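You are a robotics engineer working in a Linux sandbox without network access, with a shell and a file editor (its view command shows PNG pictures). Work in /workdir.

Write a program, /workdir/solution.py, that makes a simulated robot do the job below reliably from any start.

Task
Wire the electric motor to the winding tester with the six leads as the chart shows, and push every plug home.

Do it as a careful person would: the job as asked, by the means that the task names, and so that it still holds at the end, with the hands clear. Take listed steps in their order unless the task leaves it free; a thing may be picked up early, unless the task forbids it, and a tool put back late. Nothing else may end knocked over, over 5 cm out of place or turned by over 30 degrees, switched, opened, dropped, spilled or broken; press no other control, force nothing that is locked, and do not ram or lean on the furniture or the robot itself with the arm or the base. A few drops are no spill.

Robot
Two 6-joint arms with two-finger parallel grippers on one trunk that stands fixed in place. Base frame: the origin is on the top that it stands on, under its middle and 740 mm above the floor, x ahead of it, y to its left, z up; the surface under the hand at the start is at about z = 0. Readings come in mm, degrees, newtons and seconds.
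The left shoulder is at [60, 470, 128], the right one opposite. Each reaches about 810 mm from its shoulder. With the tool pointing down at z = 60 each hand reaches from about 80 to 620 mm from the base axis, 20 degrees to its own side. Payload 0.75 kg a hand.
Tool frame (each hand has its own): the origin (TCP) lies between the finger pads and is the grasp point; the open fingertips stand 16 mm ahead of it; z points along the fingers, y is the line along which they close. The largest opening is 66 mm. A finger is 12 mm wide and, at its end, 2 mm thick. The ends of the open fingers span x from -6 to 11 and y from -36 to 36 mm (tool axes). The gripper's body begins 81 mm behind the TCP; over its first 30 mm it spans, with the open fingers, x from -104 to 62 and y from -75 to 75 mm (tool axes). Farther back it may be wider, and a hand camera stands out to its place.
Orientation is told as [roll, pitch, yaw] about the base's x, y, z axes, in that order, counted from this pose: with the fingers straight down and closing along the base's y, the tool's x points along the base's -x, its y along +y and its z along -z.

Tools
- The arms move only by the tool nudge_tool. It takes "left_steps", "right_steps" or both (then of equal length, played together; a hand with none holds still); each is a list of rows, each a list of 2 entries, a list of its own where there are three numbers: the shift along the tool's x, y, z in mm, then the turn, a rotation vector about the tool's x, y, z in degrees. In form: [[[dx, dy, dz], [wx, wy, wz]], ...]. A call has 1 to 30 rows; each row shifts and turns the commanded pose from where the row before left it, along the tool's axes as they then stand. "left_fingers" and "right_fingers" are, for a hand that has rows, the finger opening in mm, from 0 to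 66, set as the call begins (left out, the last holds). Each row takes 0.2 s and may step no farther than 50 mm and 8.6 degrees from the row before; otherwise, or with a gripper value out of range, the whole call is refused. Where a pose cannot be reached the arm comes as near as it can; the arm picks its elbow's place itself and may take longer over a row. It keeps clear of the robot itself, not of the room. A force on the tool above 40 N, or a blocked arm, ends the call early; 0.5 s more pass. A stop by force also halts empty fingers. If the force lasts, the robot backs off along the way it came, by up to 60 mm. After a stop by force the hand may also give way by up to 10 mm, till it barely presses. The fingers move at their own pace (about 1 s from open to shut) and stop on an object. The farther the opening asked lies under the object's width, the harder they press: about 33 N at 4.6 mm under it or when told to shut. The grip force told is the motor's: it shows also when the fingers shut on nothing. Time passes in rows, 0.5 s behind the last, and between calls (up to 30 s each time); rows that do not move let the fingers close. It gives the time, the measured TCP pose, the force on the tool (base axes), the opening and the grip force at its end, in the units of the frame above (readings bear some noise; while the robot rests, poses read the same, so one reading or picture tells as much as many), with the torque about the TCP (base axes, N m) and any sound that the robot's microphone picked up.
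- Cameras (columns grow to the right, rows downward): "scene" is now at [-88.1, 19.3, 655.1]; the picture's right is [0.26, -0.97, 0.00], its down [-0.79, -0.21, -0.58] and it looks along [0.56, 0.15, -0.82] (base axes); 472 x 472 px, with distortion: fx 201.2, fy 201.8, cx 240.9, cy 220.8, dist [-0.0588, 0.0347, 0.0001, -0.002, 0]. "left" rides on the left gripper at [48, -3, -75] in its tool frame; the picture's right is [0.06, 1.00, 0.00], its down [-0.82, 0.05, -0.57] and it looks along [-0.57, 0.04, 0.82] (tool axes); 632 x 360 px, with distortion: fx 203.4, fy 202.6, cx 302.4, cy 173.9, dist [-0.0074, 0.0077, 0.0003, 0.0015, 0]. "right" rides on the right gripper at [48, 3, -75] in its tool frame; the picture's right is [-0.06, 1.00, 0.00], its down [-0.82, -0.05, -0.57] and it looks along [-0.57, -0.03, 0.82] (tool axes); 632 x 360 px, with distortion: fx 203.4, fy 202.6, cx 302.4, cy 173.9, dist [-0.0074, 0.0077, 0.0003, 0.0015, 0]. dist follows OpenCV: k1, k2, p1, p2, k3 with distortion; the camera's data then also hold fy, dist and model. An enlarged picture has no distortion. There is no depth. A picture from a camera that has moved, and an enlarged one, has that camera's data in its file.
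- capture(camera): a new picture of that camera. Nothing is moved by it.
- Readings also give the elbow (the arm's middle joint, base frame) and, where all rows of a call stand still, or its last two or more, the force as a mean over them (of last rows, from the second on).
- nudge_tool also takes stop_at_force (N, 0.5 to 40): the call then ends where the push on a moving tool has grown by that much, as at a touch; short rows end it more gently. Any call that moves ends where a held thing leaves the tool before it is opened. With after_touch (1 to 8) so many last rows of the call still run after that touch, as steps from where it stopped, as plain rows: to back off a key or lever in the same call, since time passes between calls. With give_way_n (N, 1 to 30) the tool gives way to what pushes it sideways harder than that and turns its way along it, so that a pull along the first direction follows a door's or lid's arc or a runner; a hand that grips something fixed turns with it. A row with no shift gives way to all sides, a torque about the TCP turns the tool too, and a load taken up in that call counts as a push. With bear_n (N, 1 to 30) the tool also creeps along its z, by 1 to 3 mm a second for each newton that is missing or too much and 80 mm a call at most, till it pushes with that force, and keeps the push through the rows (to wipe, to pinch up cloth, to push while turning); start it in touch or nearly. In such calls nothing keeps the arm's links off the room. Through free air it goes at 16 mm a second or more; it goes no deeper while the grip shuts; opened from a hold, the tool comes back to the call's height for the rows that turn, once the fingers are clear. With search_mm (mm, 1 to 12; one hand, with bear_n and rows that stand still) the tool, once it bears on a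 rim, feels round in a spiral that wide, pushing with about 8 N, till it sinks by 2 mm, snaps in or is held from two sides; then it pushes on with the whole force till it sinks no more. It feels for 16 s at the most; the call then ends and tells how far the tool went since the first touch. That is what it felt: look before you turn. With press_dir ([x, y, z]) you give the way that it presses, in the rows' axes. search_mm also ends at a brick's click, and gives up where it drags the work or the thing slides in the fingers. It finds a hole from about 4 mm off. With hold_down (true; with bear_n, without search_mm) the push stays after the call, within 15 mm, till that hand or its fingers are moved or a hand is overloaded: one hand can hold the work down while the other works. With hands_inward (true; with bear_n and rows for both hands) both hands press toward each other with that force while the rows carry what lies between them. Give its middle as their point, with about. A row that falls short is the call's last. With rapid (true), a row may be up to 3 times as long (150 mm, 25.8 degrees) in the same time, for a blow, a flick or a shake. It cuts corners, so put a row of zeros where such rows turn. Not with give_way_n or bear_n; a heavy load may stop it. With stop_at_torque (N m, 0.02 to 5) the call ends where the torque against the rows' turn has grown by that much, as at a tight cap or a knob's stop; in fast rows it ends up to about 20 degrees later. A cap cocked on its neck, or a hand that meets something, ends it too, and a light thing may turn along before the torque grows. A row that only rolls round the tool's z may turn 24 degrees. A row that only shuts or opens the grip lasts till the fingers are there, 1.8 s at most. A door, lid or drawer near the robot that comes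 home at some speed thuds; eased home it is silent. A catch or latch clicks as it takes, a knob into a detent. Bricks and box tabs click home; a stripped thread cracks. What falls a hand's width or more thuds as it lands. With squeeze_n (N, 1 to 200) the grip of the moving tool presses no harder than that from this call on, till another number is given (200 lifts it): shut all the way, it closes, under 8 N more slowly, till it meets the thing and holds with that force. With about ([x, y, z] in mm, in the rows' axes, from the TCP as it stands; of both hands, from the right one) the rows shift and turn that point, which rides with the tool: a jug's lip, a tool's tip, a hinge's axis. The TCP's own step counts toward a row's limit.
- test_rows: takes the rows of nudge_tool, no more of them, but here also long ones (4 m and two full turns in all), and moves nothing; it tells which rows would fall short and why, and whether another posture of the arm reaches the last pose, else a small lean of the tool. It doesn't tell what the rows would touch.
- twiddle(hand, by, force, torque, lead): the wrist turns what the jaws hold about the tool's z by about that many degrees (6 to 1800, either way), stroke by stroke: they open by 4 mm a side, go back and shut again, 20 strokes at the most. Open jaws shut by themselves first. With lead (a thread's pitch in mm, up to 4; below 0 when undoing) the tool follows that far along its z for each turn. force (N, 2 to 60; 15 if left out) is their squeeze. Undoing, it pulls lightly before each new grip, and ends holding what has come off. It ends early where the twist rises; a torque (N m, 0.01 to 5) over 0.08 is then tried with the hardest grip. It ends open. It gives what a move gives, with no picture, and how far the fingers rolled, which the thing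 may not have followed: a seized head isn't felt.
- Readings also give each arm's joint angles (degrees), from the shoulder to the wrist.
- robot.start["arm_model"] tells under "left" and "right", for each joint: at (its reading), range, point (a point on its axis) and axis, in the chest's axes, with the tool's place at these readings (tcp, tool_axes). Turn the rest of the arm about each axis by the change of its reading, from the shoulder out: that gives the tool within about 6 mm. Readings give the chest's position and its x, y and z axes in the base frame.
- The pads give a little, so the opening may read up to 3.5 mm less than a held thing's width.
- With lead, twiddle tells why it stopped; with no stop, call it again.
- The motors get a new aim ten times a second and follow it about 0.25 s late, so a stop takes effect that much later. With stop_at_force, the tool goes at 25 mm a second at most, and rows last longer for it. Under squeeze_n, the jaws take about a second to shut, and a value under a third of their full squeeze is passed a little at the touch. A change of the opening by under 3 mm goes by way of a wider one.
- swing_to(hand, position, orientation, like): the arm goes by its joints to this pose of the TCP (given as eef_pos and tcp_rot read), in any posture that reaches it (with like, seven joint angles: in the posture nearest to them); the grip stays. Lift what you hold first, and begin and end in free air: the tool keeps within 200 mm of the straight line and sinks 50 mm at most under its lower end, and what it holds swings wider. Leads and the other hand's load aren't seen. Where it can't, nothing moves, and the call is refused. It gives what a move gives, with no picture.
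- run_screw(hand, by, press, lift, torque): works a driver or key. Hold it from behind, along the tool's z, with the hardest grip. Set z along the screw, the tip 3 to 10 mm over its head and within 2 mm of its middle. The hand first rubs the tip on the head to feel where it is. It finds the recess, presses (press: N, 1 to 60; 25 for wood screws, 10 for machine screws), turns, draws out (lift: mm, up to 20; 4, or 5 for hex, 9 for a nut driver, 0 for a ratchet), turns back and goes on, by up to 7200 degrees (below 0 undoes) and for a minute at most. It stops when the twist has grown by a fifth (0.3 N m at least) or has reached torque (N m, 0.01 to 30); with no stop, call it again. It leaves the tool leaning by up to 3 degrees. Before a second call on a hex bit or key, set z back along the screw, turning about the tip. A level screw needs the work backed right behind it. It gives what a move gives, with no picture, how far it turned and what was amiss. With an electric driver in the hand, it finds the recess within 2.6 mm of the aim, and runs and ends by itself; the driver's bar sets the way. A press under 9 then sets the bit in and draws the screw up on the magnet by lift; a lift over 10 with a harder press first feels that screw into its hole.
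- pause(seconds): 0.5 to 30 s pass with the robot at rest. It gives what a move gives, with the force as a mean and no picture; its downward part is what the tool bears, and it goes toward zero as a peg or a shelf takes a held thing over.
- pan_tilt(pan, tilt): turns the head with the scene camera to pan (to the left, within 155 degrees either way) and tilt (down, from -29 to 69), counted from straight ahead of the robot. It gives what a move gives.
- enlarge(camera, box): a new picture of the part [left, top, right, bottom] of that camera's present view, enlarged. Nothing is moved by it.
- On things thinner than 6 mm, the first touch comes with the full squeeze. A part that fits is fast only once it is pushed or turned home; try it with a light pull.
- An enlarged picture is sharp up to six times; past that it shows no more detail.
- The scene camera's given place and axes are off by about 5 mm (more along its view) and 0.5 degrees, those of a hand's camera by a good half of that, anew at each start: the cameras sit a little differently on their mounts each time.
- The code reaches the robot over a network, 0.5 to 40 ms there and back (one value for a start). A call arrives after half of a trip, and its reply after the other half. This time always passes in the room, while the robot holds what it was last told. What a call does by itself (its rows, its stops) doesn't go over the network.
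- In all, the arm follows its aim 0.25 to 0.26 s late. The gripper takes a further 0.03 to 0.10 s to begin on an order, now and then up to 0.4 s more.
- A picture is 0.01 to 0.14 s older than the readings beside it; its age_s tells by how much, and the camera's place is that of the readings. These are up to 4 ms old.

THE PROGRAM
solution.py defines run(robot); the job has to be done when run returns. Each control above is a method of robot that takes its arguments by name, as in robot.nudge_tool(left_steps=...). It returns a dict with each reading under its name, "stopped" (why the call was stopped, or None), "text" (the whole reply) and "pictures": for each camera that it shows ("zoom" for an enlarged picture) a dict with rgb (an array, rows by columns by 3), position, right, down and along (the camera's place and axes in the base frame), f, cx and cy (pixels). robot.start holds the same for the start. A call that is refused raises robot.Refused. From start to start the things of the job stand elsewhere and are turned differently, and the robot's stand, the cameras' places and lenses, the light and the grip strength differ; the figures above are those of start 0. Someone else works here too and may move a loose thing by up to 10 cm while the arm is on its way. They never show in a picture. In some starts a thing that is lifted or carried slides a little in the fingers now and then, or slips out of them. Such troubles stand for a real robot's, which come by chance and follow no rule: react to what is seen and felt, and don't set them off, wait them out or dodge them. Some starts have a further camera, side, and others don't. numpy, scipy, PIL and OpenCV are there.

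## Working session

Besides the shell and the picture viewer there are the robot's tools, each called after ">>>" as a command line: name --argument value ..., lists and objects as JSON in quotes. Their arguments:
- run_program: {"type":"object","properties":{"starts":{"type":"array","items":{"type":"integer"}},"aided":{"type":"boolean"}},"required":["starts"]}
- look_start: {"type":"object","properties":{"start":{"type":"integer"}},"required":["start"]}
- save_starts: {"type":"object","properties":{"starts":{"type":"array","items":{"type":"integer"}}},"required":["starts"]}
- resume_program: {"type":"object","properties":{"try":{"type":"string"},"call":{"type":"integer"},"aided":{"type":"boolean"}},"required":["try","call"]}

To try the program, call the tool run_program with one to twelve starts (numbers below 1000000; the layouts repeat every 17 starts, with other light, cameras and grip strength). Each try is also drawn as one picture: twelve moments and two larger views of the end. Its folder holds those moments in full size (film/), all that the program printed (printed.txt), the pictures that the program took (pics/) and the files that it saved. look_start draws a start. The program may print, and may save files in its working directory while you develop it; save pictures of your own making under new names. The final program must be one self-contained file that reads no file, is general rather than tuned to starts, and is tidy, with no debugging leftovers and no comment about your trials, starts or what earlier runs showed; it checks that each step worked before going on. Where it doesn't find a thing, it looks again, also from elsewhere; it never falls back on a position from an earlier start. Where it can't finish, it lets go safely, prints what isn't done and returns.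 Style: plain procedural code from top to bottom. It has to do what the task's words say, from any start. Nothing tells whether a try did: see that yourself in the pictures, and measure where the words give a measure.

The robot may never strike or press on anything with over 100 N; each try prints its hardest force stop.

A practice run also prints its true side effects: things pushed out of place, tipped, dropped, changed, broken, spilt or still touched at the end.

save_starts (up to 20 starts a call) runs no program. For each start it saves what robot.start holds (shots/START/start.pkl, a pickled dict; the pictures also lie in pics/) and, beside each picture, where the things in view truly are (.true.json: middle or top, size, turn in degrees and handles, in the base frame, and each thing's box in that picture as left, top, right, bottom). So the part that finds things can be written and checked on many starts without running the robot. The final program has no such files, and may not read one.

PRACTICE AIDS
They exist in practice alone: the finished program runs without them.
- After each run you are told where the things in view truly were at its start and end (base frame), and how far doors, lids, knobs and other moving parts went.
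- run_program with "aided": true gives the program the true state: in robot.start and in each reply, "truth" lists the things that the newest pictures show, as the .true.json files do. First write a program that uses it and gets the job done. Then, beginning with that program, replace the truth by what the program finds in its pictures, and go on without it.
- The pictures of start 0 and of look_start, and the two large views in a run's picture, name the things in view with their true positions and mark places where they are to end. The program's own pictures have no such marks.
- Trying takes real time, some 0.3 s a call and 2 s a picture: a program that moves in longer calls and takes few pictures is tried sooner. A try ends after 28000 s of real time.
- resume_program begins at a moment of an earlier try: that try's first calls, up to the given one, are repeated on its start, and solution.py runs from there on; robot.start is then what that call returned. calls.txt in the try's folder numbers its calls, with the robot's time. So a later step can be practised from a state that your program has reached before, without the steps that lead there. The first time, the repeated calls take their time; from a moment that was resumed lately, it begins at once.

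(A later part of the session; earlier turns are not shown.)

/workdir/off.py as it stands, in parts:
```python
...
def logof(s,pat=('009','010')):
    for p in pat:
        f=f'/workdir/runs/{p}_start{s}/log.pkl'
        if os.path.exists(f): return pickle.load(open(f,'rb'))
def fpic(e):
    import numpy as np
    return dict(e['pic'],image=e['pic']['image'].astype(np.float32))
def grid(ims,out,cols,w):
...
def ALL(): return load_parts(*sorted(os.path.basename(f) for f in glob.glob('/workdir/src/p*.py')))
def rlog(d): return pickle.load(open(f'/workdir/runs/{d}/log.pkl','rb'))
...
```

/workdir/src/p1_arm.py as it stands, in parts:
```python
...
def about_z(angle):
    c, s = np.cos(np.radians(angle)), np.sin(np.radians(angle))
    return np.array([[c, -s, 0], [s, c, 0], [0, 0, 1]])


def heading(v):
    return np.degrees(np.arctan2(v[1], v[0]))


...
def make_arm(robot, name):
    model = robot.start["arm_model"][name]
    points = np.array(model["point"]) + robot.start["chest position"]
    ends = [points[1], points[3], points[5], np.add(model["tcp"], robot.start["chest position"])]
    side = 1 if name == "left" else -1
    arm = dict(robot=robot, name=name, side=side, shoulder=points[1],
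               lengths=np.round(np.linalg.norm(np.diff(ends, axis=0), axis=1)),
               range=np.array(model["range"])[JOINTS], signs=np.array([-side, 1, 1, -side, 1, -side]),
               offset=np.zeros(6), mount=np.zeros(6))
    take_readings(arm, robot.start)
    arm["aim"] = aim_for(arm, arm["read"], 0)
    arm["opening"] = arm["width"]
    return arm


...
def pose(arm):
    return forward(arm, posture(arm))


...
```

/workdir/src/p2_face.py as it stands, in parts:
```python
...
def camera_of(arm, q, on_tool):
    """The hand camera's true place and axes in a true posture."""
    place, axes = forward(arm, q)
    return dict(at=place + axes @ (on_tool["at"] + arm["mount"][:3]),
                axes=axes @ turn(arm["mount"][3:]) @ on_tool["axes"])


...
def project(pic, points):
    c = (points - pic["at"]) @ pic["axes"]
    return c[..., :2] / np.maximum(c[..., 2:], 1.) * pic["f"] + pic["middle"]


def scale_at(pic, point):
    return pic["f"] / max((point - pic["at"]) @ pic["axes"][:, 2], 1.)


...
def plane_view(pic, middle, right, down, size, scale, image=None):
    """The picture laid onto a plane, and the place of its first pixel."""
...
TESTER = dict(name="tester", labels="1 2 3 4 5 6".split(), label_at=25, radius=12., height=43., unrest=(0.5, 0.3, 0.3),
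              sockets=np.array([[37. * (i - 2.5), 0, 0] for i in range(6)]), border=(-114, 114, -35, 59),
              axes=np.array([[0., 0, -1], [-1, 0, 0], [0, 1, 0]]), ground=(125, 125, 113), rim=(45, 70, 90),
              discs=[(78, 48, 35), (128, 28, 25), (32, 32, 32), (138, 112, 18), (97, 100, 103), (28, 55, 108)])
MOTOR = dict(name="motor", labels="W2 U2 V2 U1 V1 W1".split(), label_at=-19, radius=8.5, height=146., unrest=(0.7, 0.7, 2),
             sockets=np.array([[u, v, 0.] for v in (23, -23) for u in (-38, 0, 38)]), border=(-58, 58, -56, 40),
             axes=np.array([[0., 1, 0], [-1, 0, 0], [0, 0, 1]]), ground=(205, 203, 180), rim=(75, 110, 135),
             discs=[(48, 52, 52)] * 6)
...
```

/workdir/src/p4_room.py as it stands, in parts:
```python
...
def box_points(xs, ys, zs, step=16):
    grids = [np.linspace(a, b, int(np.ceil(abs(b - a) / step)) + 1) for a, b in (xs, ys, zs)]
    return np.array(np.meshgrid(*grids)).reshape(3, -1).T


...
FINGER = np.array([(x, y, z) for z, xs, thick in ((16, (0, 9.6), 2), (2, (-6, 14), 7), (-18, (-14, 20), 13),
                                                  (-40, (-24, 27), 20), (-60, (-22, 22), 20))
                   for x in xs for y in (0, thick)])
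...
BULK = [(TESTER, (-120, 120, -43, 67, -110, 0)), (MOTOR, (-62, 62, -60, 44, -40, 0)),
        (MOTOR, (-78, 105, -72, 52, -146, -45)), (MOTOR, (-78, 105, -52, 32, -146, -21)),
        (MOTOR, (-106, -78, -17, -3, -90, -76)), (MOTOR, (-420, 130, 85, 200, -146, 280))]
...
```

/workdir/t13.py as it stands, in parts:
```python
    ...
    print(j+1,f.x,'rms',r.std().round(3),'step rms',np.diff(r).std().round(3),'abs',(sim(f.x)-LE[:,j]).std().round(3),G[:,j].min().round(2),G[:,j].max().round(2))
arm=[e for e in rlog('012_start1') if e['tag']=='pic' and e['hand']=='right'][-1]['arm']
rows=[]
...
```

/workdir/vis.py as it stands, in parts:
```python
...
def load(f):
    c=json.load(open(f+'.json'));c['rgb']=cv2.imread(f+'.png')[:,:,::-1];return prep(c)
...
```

View /workdir/v/a.png

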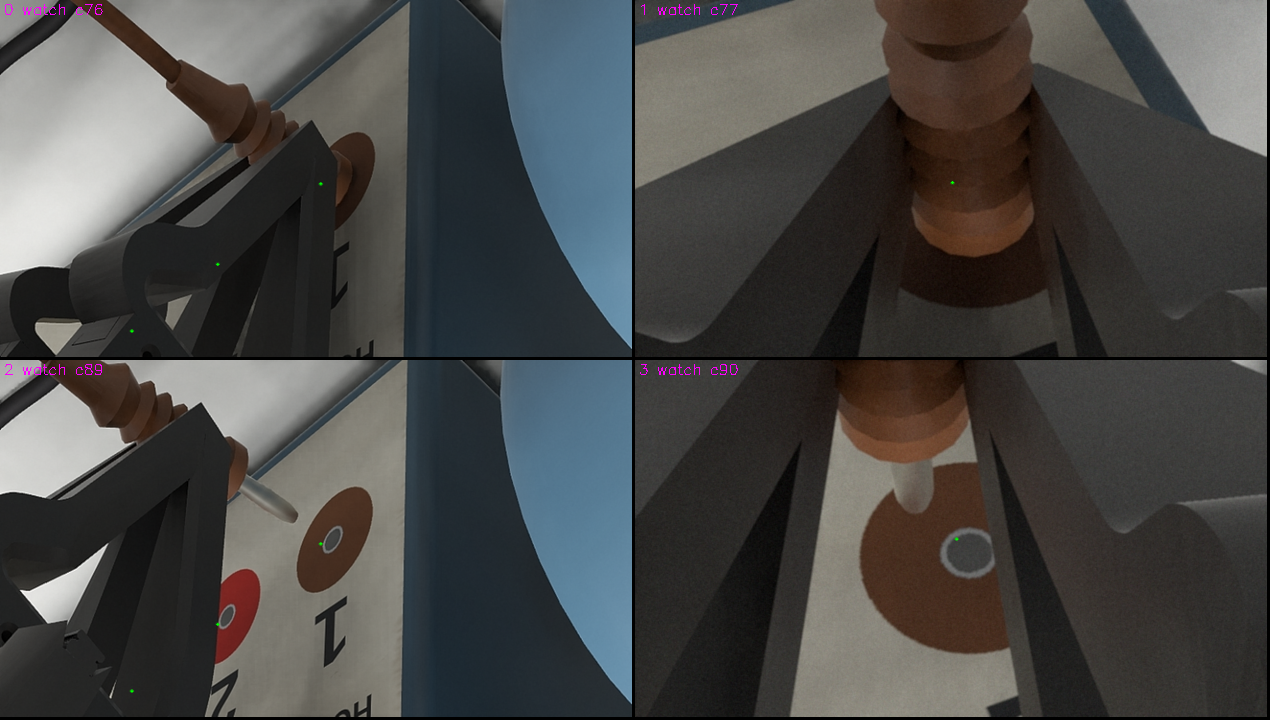

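```bash
cd /workdir
cat > t14.py <<'EOF'
from off import *
globals().update(ALL())
P=[e for e in rlog('012_start1') if e['tag']=='pic']
ims=[]
def rect(pic,c,yaw):
    d=about_z(yaw)
    v,corner=plane_view(pic,c,d[:,0],-d[:,1],(80,20),20)
    v=np.clip((v/255)**.6*280,0,255).astype(np.uint8).copy()
    for s in range(-40,41,5):
        cv2.line(v,(800+20*s,0),(800+20*s,30),(255,255,0));cv2.line(v,(800+20*s,370),(800+20*s,400),(255,255,0));cv2.putText(v,str(31-s),(790+20*s,45),0,.5,(255,255,0))
    for r in(-6,-4,-2,0,2,4,6): cv2.line(v,(0,200+20*r),(40,200+20*r),(255,255,0));cv2.line(v,(1560,200+20*r),(1600,200+20*r),(255,255,0))
    return v
ims.append(rect(fpic(P[0]),np.array([261,-253,6.]),-92.5))
import json
j=json.load(open('runs/006_start1/pics/059_zoom.json'));print(j)
pic=dict(at=np.array(j['position']),axes=np.c_[j['right'],j['down'],j['along']],f=j['f'],middle=np.array([j['cx'],j['cy']]),image=cv2.imread('runs/006_start1/pics/059_zoom.png')[...,::-1].astype(np.float32))
ray=pic['axes']@np.r_[(np.array([288*472/632,610*472/632])-pic['middle'])/pic['f'],1] if pic['image'].shape[1]==472 else None
ims.append(rect(pic,pic['at']+ray*(6-pic['at'][2])/ray[2],-98))
grid(ims,'a',1,1600)
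EOF
python t14.py
```

```text
{'position': [-89.1, -4.0, 651.2], 'right': [-0.0567, -0.9984, 0.0], 'down': [-0.8448, 0.048, -0.5329], 'along': [0.532, -0.0302, -0.8462], 'f': 1329.4, 'cx': -168.3, 'cy': 240.6, 'age_s': 0.035}
```

View /workdir/v/a.png

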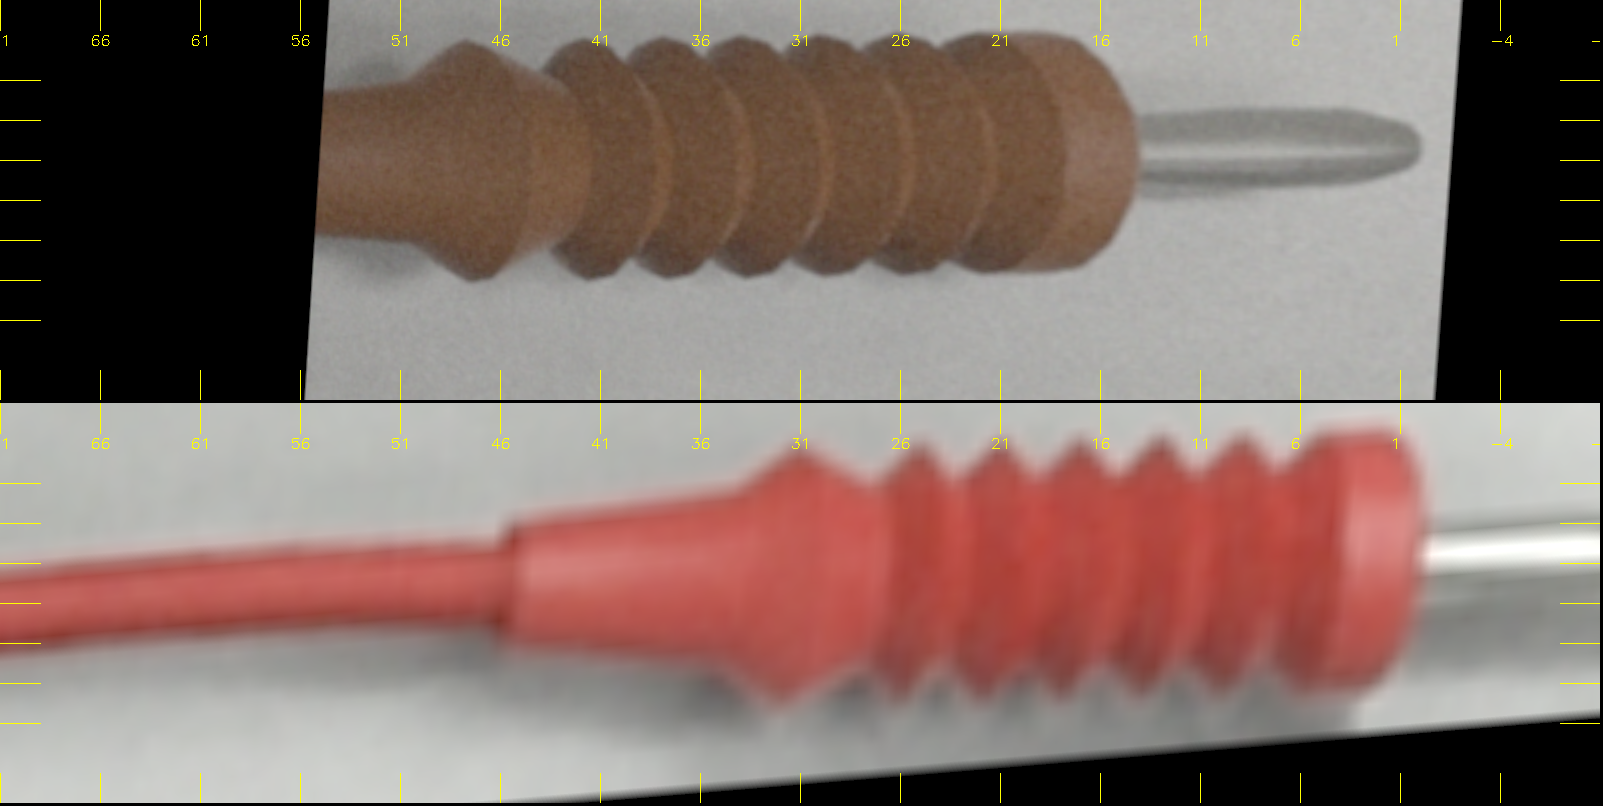

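```bash
cd /workdir && cat > t15.py <<'EOF'
from off import *
globals().update(ALL())
np.set_printoptions(precision=2,suppress=True,linewidth=220)
CAL=pickle.load(open('cal.pkl','rb'))
def truth(s):
    seen={}
    for f in glob.glob(f'shots/{s}/pics/*.true.json'):
        for t in json.load(open(f))['things']:
            if 'plug' in t['name']: seen[(t['name'].split()[0],t['centre'][1]>100)]=np.array(t['centre'])
    return seen
def views(s):
    for e in logof(s):
        if e['tag']=='pic' and e['name']=='table':
            a=CAL[s]['arms'].get(e['hand'])
            if a is None or s==16: continue
            pic=fpic(e);pic.update(camera_of(a,e['arm']['read']+a['offset'],pic));a['read']=e['arm']['read'];a['width']=66
            yield e,a,pic
if __name__=='__main__':
  st={};tiles=[]
  for s in range(16):
    T=truth(s)
    for e,a,pic in views(s):
        for (c,left),P in T.items():
            u=project(pic,P)
            if left!=(e['hand']=='left') or not(25<u[0]<607 and 25<u[1]<250): continue
            v,_=plane_view(pic,P,np.array([0,-1.,0]),np.array([-1.,0,0]),(90,60),1.5)
            bg=np.percentile(v.reshape(-1,3),70,axis=0)
            w,_=plane_view(pic,P,np.array([0,-1.,0]),np.array([-1.,0,0]),(16,5),1.5)
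            l=np.log((np.median(w.reshape(-1,3),0)+4)/(bg+4));st.setdefault(c,[]).append(np.r_[l.mean(),l-l.mean(),bg.mean()])
            v=v.copy();v[45,:8]=v[45,-8:]=v[:6,67]=v[-6:,67]=(255,0,255)
            if c=='grey' or s%4==0: tiles.append(v)
  for c,x in st.items(): print(c,len(x),np.percentile(x,[5,50,95],axis=0).T.tolist().__class__ and np.percentile(x,[5,50,95],axis=0).T.ravel())
  grid(tiles,'a',10,190)
EOF
python t15.py
```

```text
Traceback (most recent call last):
  File "/workdir/t15.py", line 33, in <module>
    grid(tiles,'a',10,190)
    ~~~~^^^^^^^^^^^^^^^^^^
  File "/workdir/off.py", line 16, in grid
    h=max(i.shape[0] for i in ims);rows=(len(ims)+cols-1)//cols
ValueError: max() iterable argument is empty
```

View /workdir/v/a.png

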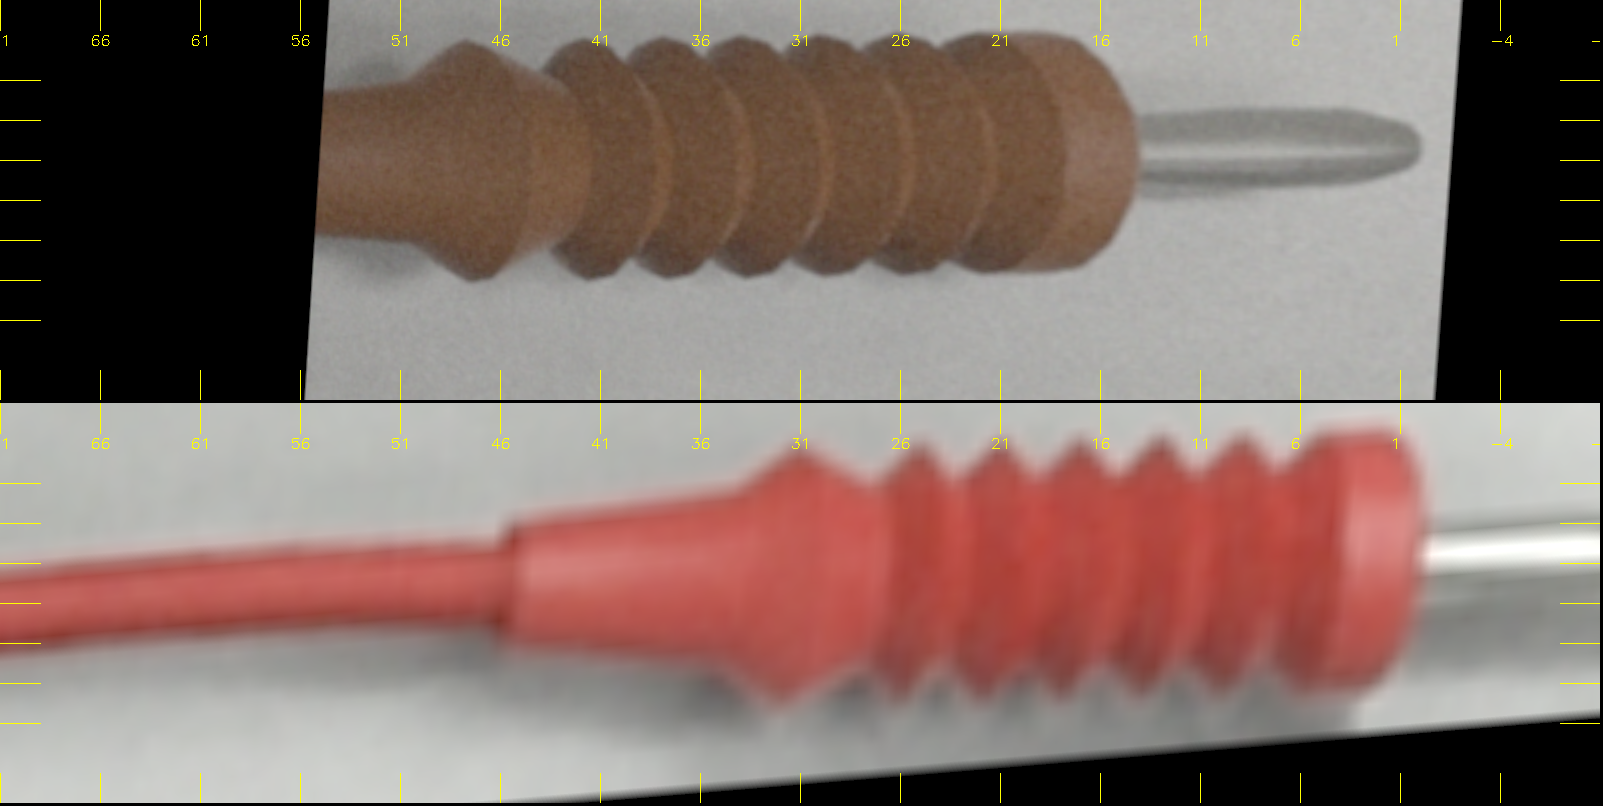

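```bash
cd /workdir && sed -i "s/+a\['offset'\],pic))/+a['offset'],a['lens']))/" t15.py && python t15.py
```

```text
black 30 [ -1.78  -1.63  -0.24  -0.03  -0.01   0.    -0.03  -0.02  -0.    -0.     0.03   0.04 129.87 162.26 194.73]
grey 29 [ -0.72  -0.55  -0.31  -0.02  -0.02  -0.    -0.01  -0.01  -0.     0.     0.02   0.03 136.59 166.16 190.38]
red 30 [ -1.32  -1.11  -0.38   0.11   0.87   0.97  -0.42  -0.39  -0.06  -0.55  -0.49  -0.05 132.08 166.71 195.01]
brown 30 [ -1.32  -1.13  -0.27   0.     0.41   0.46  -0.03  -0.02  -0.    -0.45  -0.37   0.   132.63 164.09 188.3 ]
blue 28 [ -1.12  -0.95  -0.19  -0.63  -0.55  -0.    -0.04  -0.01   0.     0.01   0.57   0.63 131.47 164.17 194.22]
yellow 2 [ -0.65  -0.62  -0.6    0.61   0.63   0.66   0.42   0.43   0.44  -1.09  -1.06  -1.03 148.26 152.97 157.67]
```

View /workdir/v/a.png

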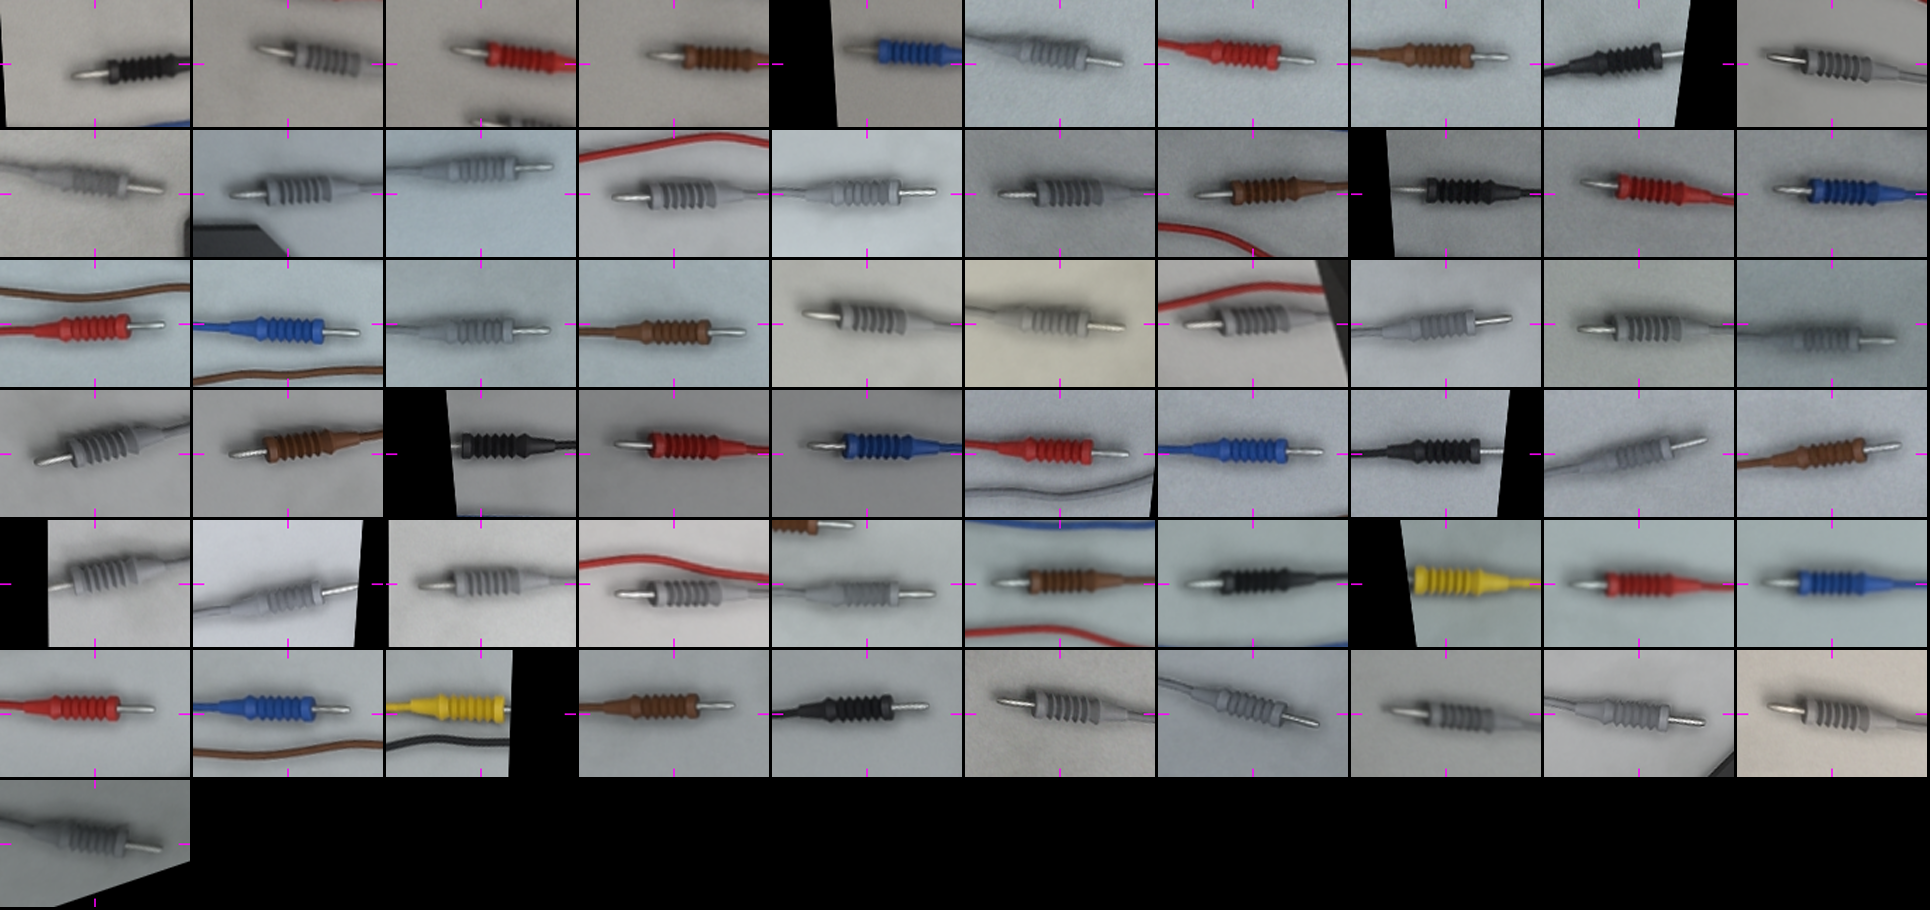

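```bash
cd /workdir
cat > src/p5_plug.py <<'EOF'


# ---------------------------------------------------------------- seeing plugs

# The logarithm of each lead's colour over the table's.
COLOURS = dict(brown=(-0.72, -1.15, -1.5), red=(-0.24, -1.5, -1.6), black=(-1.65, -1.65, -1.6),
               yellow=(0., -0.2, -1.68), grey=(-0.55, -0.55, -0.52), blue=(-1.5, -0.96, -0.38))
# A plug's radius by the distance from the tip of its pin. A plug is given as its tip and the way it points.
PROFILE = np.array([(0, 1), (3.5, 2), (17, 2), (17.01, 5.9), (21, 5.9), *[(23 + 2 * i, 5.9 if i % 2 else 4.6) for i in range(10)],
                    (43.5, 4.4), (47, 5.9), (50, 3.9), (62, 2.9)])
PIN = 17.


def hull_mask(pic, bodies):
    """The pixels covered by convex bodies, each given by points."""
    mask = np.zeros(pic["image"].shape[:2], np.uint8)
    for points in bodies:
        hull = cv2.convexHull(np.clip(project(pic, points) * 8, -1e6, 1e6).astype(np.int32))
        cv2.fillConvexPoly(mask, hull, 255, cv2.LINE_8, 3)
    return mask


def table_map(arm, pic, middle, size, scale):
    """The table from above in colours relative to its own, the part of it in sight, and the first pixel's place."""
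    place, axes = pose(arm)
    finger = (FINGER[:-4] + [0, arm["width"] / 2, 0]) * [1.1, 1, 1]
    bodies = [place + (finger * [1, side, 1] + [0, 0, 2]) @ axes.T for side in (1, -1)]
    bodies += [face["place"] + box_points(box[:2], box[2:4], box[4:], 500) @ face["turned"].T for face, box in BULK[:-1]]
    frame = (np.r_[middle[:2], 6], np.array([1., 0, 0]), np.array([0., 1, 0]), size, scale)
    free = plane_view(pic, *frame, 255 - hull_mask(pic, bodies))[0] == 255
    view, corner = plane_view(pic, *frame, cv2.GaussianBlur(pic["image"], (0, 0), 0.35 * scale_at(pic, middle) / scale))
    small = cv2.resize(view * free[..., None], None, fx=0.4 / scale, fy=0.4 / scale, interpolation=cv2.INTER_AREA)
    small = cv2.morphologyEx(cv2.medianBlur(small, 5), cv2.MORPH_CLOSE, np.ones((15, 15), np.uint8))
    ground = cv2.resize(cv2.blur(small, (5, 5)), view.shape[1::-1])
    return np.log((view + 4) / (ground + 4)), free, corner


def likeness(shades, colour):
    wanted = np.array(COLOURS[colour], np.float32)
    hue, light = wanted - wanted.mean(), shades.mean(2)
    off_hue = np.linalg.norm(shades - light[..., None] - hue, axis=2) / (0.09 + 0.27 * np.linalg.norm(hue))
    off_light = (light - wanted.mean()) / (0.22 if colour == "grey" else 0.45)
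    return np.exp(-0.5 * (off_hue**2 + off_light**2))


def plug_kernel(yaw, scale, parts):
    """A filter made of strips (from, to, inner, outer, weight) along a plug whose middle is at its centre."""
    u = np.arange(-int(42 * scale), int(42 * scale) + 1) / scale
    c, s = np.cos(np.radians(yaw)), np.sin(np.radians(yaw))
    along, across = 31 - (u * c + u[:, None] * s), np.abs(u * s - u[:, None] * c)
    strips = [(along >= a) & (along <= b) & (across >= inner) & (across <= outer) for a, b, inner, outer, _ in parts]
    return sum(strip * part[4] / strip.sum() for strip, part in zip(strips, parts)).astype(np.float32)


def plugs_on_table(chart, colour, scale):
    """Likely plugs of a colour in a table map, best first: score, middle and heading."""
    shades, free, corner = chart
    alike = likeness(shades, colour) * free
    bare = (np.abs(shades).max(2) < 0.35).astype(np.float32)
    shape = [(18, 48, 0, 4.5, 1), (50, 68, 0, 1.8, 0.5), (16, 60, 9, 13, -0.7), (2, 13, 0, 6, -0.5), (54, 68, 6, 9, -0.3)]
    best, yaws = np.zeros_like(alike), np.zeros_like(alike)
    for yaw in range(0, 360, 10):
        score = cv2.filter2D(alike, -1, plug_kernel(yaw, scale, shape), borderType=cv2.BORDER_CONSTANT)
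        best, yaws = np.maximum(best, score), np.where(score > best, yaw, yaws)
    found = []
    while len(found) < 6:
        _, score, _, (x, y) = cv2.minMaxLoc(best)
        if score < 0.4:
            break
        cv2.circle(best, (x, y), int(25 * scale), 0, -1)
        found.append((score, corner + np.array([x, y, 0]) / scale, float(yaws[y, x])))
    return found
EOF
cat > t16.py <<'EOF'
from t15 import *
ALLP={};tiles=[]
for s in range(16):
    T=truth(s);(MOTOR['place'],MOTOR['turned']),(TESTER['place'],TESTER['turned'])=CAL[s]['motor'],CAL[s]['tester']
    out=[]
    for e,a,pic in views(s):
        t=time.time();ch=table_map(a,pic,e['args'][0],(600,380),1.)
        for c in COLOURS:
            for sc,P,yaw in plugs_on_table(ch,c,1.):
                d=min([np.linalg.norm(P-v) for (cc,_),v in T.items() if cc==c],default=999)
                ok=d<(8 if s else 25) or (c=='yellow' and sc>.9)
                good=abs((yaw-(90 if P[1]>100 else 270)+180)%360-180)<40
                ALLP.setdefault(c,[]).append((ok,sc,good))
                if not ok or not good or sc<.7:
                    v,_=plane_view(pic,P,about_z(yaw)[:,0],-about_z(yaw)[:,1],(100,60),1.9);v=v.copy()
                    cv2.putText(v,'%d %s %.2f %d'%(s,c,sc,ok),(2,12),0,.45,(255,0,255));tiles.append((sc,v))
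print(time.time()-t)
for c,x in ALLP.items():
    x=np.array(x);print(c,'true',np.percentile(x[x[:,0]==1,1],[0,10,50]),int(x[:,0].sum()),'flipped',((x[:,0]==1)&(x[:,2]==0)).sum(),'false',np.sort(x[x[:,0]==0,1])[::-1][:6],(x[:,0]==0).sum())
grid([v for _,v in sorted(tiles,key=lambda t:-t[0])[:70]],'a',10,190)
EOF
python t16.py
```

```text
2.7730014324188232
brown true [0.45 0.79 1.08] 44 flipped 2 false [1.21 1.19 1.18 1.18 1.1  1.02] 248
red true [0.49 0.65 1.05] 47 flipped 3 false [1.18 1.12 0.97 0.95 0.95 0.93] 225
black true [0.45 0.64 1.05] 40 flipped 1 false [1.13 1.1  1.1  1.1  1.08 1.04] 237
grey true [0.7  0.78 0.88] 23 flipped 2 false [1.13 1.1  1.02 1.02 1.02 1.  ] 361
blue true [0.46 0.76 1.11] 46 flipped 4 false [1.31 1.24 1.02 1.01 0.99 0.94] 240
yellow true [0.89 0.92 1.01] 39 flipped 1 false [0.9  0.88 0.88 0.87 0.87 0.87] 142
```

View /workdir/v/a.png

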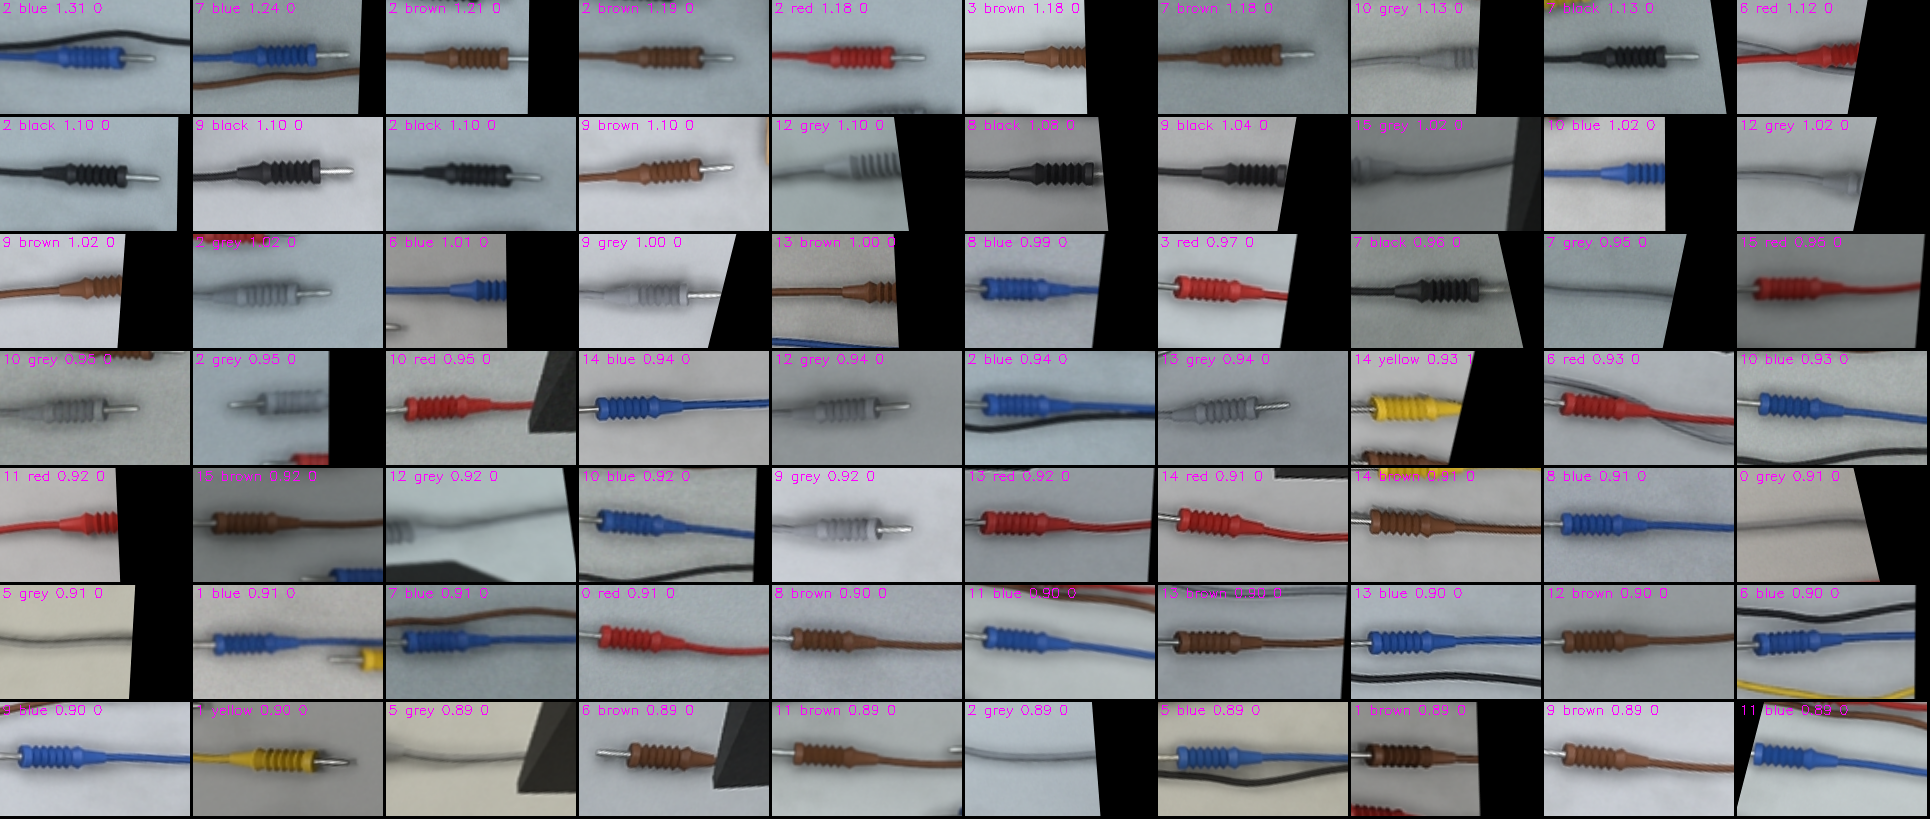

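```bash
cd /workdir && python - <<'EOF'
s=open('src/p5_plug.py').read()
s=s[:s.index('def plug_kernel')]+'''def plugs_on_table(plan, colour, scale):
    """Likely plugs of a colour in a table map, best first: score, middle and heading."""
    shades, free, corner = plan
    alike = cv2.GaussianBlur(likeness(shades, colour), (0, 0), 0.8 * scale) * free
    margin, step = int(50 * scale), round(1.4 * scale)
    filled, blocked = np.pad(alike, margin), np.pad(alike + 0.6 * ~free, margin, constant_values=0.6)
    rows, columns = np.array(np.nonzero(cv2.GaussianBlur(filled, (0, 0), 3.5 * scale)[::step, ::step] > 0.42)) * step
    if not len(rows):
        return []

    def mean(image, yaw, along, across):
        x, y, _ = np.rint(about_z(yaw) @ (box_points(np.subtract(31, along), across, (0, 0), 3.5) * scale).T).astype(int)
        return image[rows[:, None] + y, columns[:, None] + x].mean(1)

    yaws, scores = np.arange(0, 360, 6), []
    for yaw in yaws:
        body = [mean(filled, yaw, along, across) for along in ((19, 29), (33, 47)) for across in ((-4, -1), (1, 4))]
        front = 0.7 * mean(blocked, yaw, (3, 12), (-5, 5)) + 0.5 * mean(blocked, yaw, (-13, -3), (-3, 3))
        flanks = sum(mean(blocked, yaw, (18, 68), (9 * side, 12 * side)) for side in (-1, 1)) / 2
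        scores.append((np.min(body, 0) + np.mean(body, 0)) / 2 * np.sqrt(mean(filled, yaw, (50, 67), (-1, 1)))
                      * np.maximum(1 - front, 0) * (1 - 0.8 * flanks))
    best, found = np.max(scores, 0), []
    while best.max() > 0.2 and len(found) < 4:
        i = best.argmax()
        middle = corner + np.array([columns[i] - margin, rows[i] - margin, 0]) / scale
        found.append((best[i], middle, float(yaws[np.argmax(scores, 0)[i]])))
        best[np.hypot(rows - rows[i], columns - columns[i]) < 28 * scale] = 0
    return found
'''
open('src/p5_plug.py','w').write(s)
s=open('t16.py').read()
s=s.replace("d<(8 if s else 25) or (c=='yellow' and sc>.9)","d<(16 if s else 25) or (c=='yellow' and sc>.45)").replace('sc<.7','sc<.4')
open('t16.py','w').write(s)
EOF
python t16.py
```

```text
0.613206148147583
black true [0.25 0.28 0.48] 42 flipped 0 false [0.24 0.23 0.23] 3
grey true [0.29 0.32 0.41] 31 flipped 4 false [0.52 0.49 0.42 0.42 0.4  0.39] 168
brown true [0.2  0.32 0.5 ] 43 flipped 0 false [0.31 0.3  0.3  0.29 0.27 0.25] 7
red true [0.22 0.37 0.48] 41 flipped 0 false [0.29 0.28 0.25 0.21] 4
yellow true [0.23 0.43 0.5 ] 19 flipped 1 false [0.44 0.44 0.44 0.43 0.42 0.41] 24
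blue true [0.22 0.37 0.56] 41 flipped 1 false [0.3  0.3  0.29 0.29 0.29 0.28] 14
```

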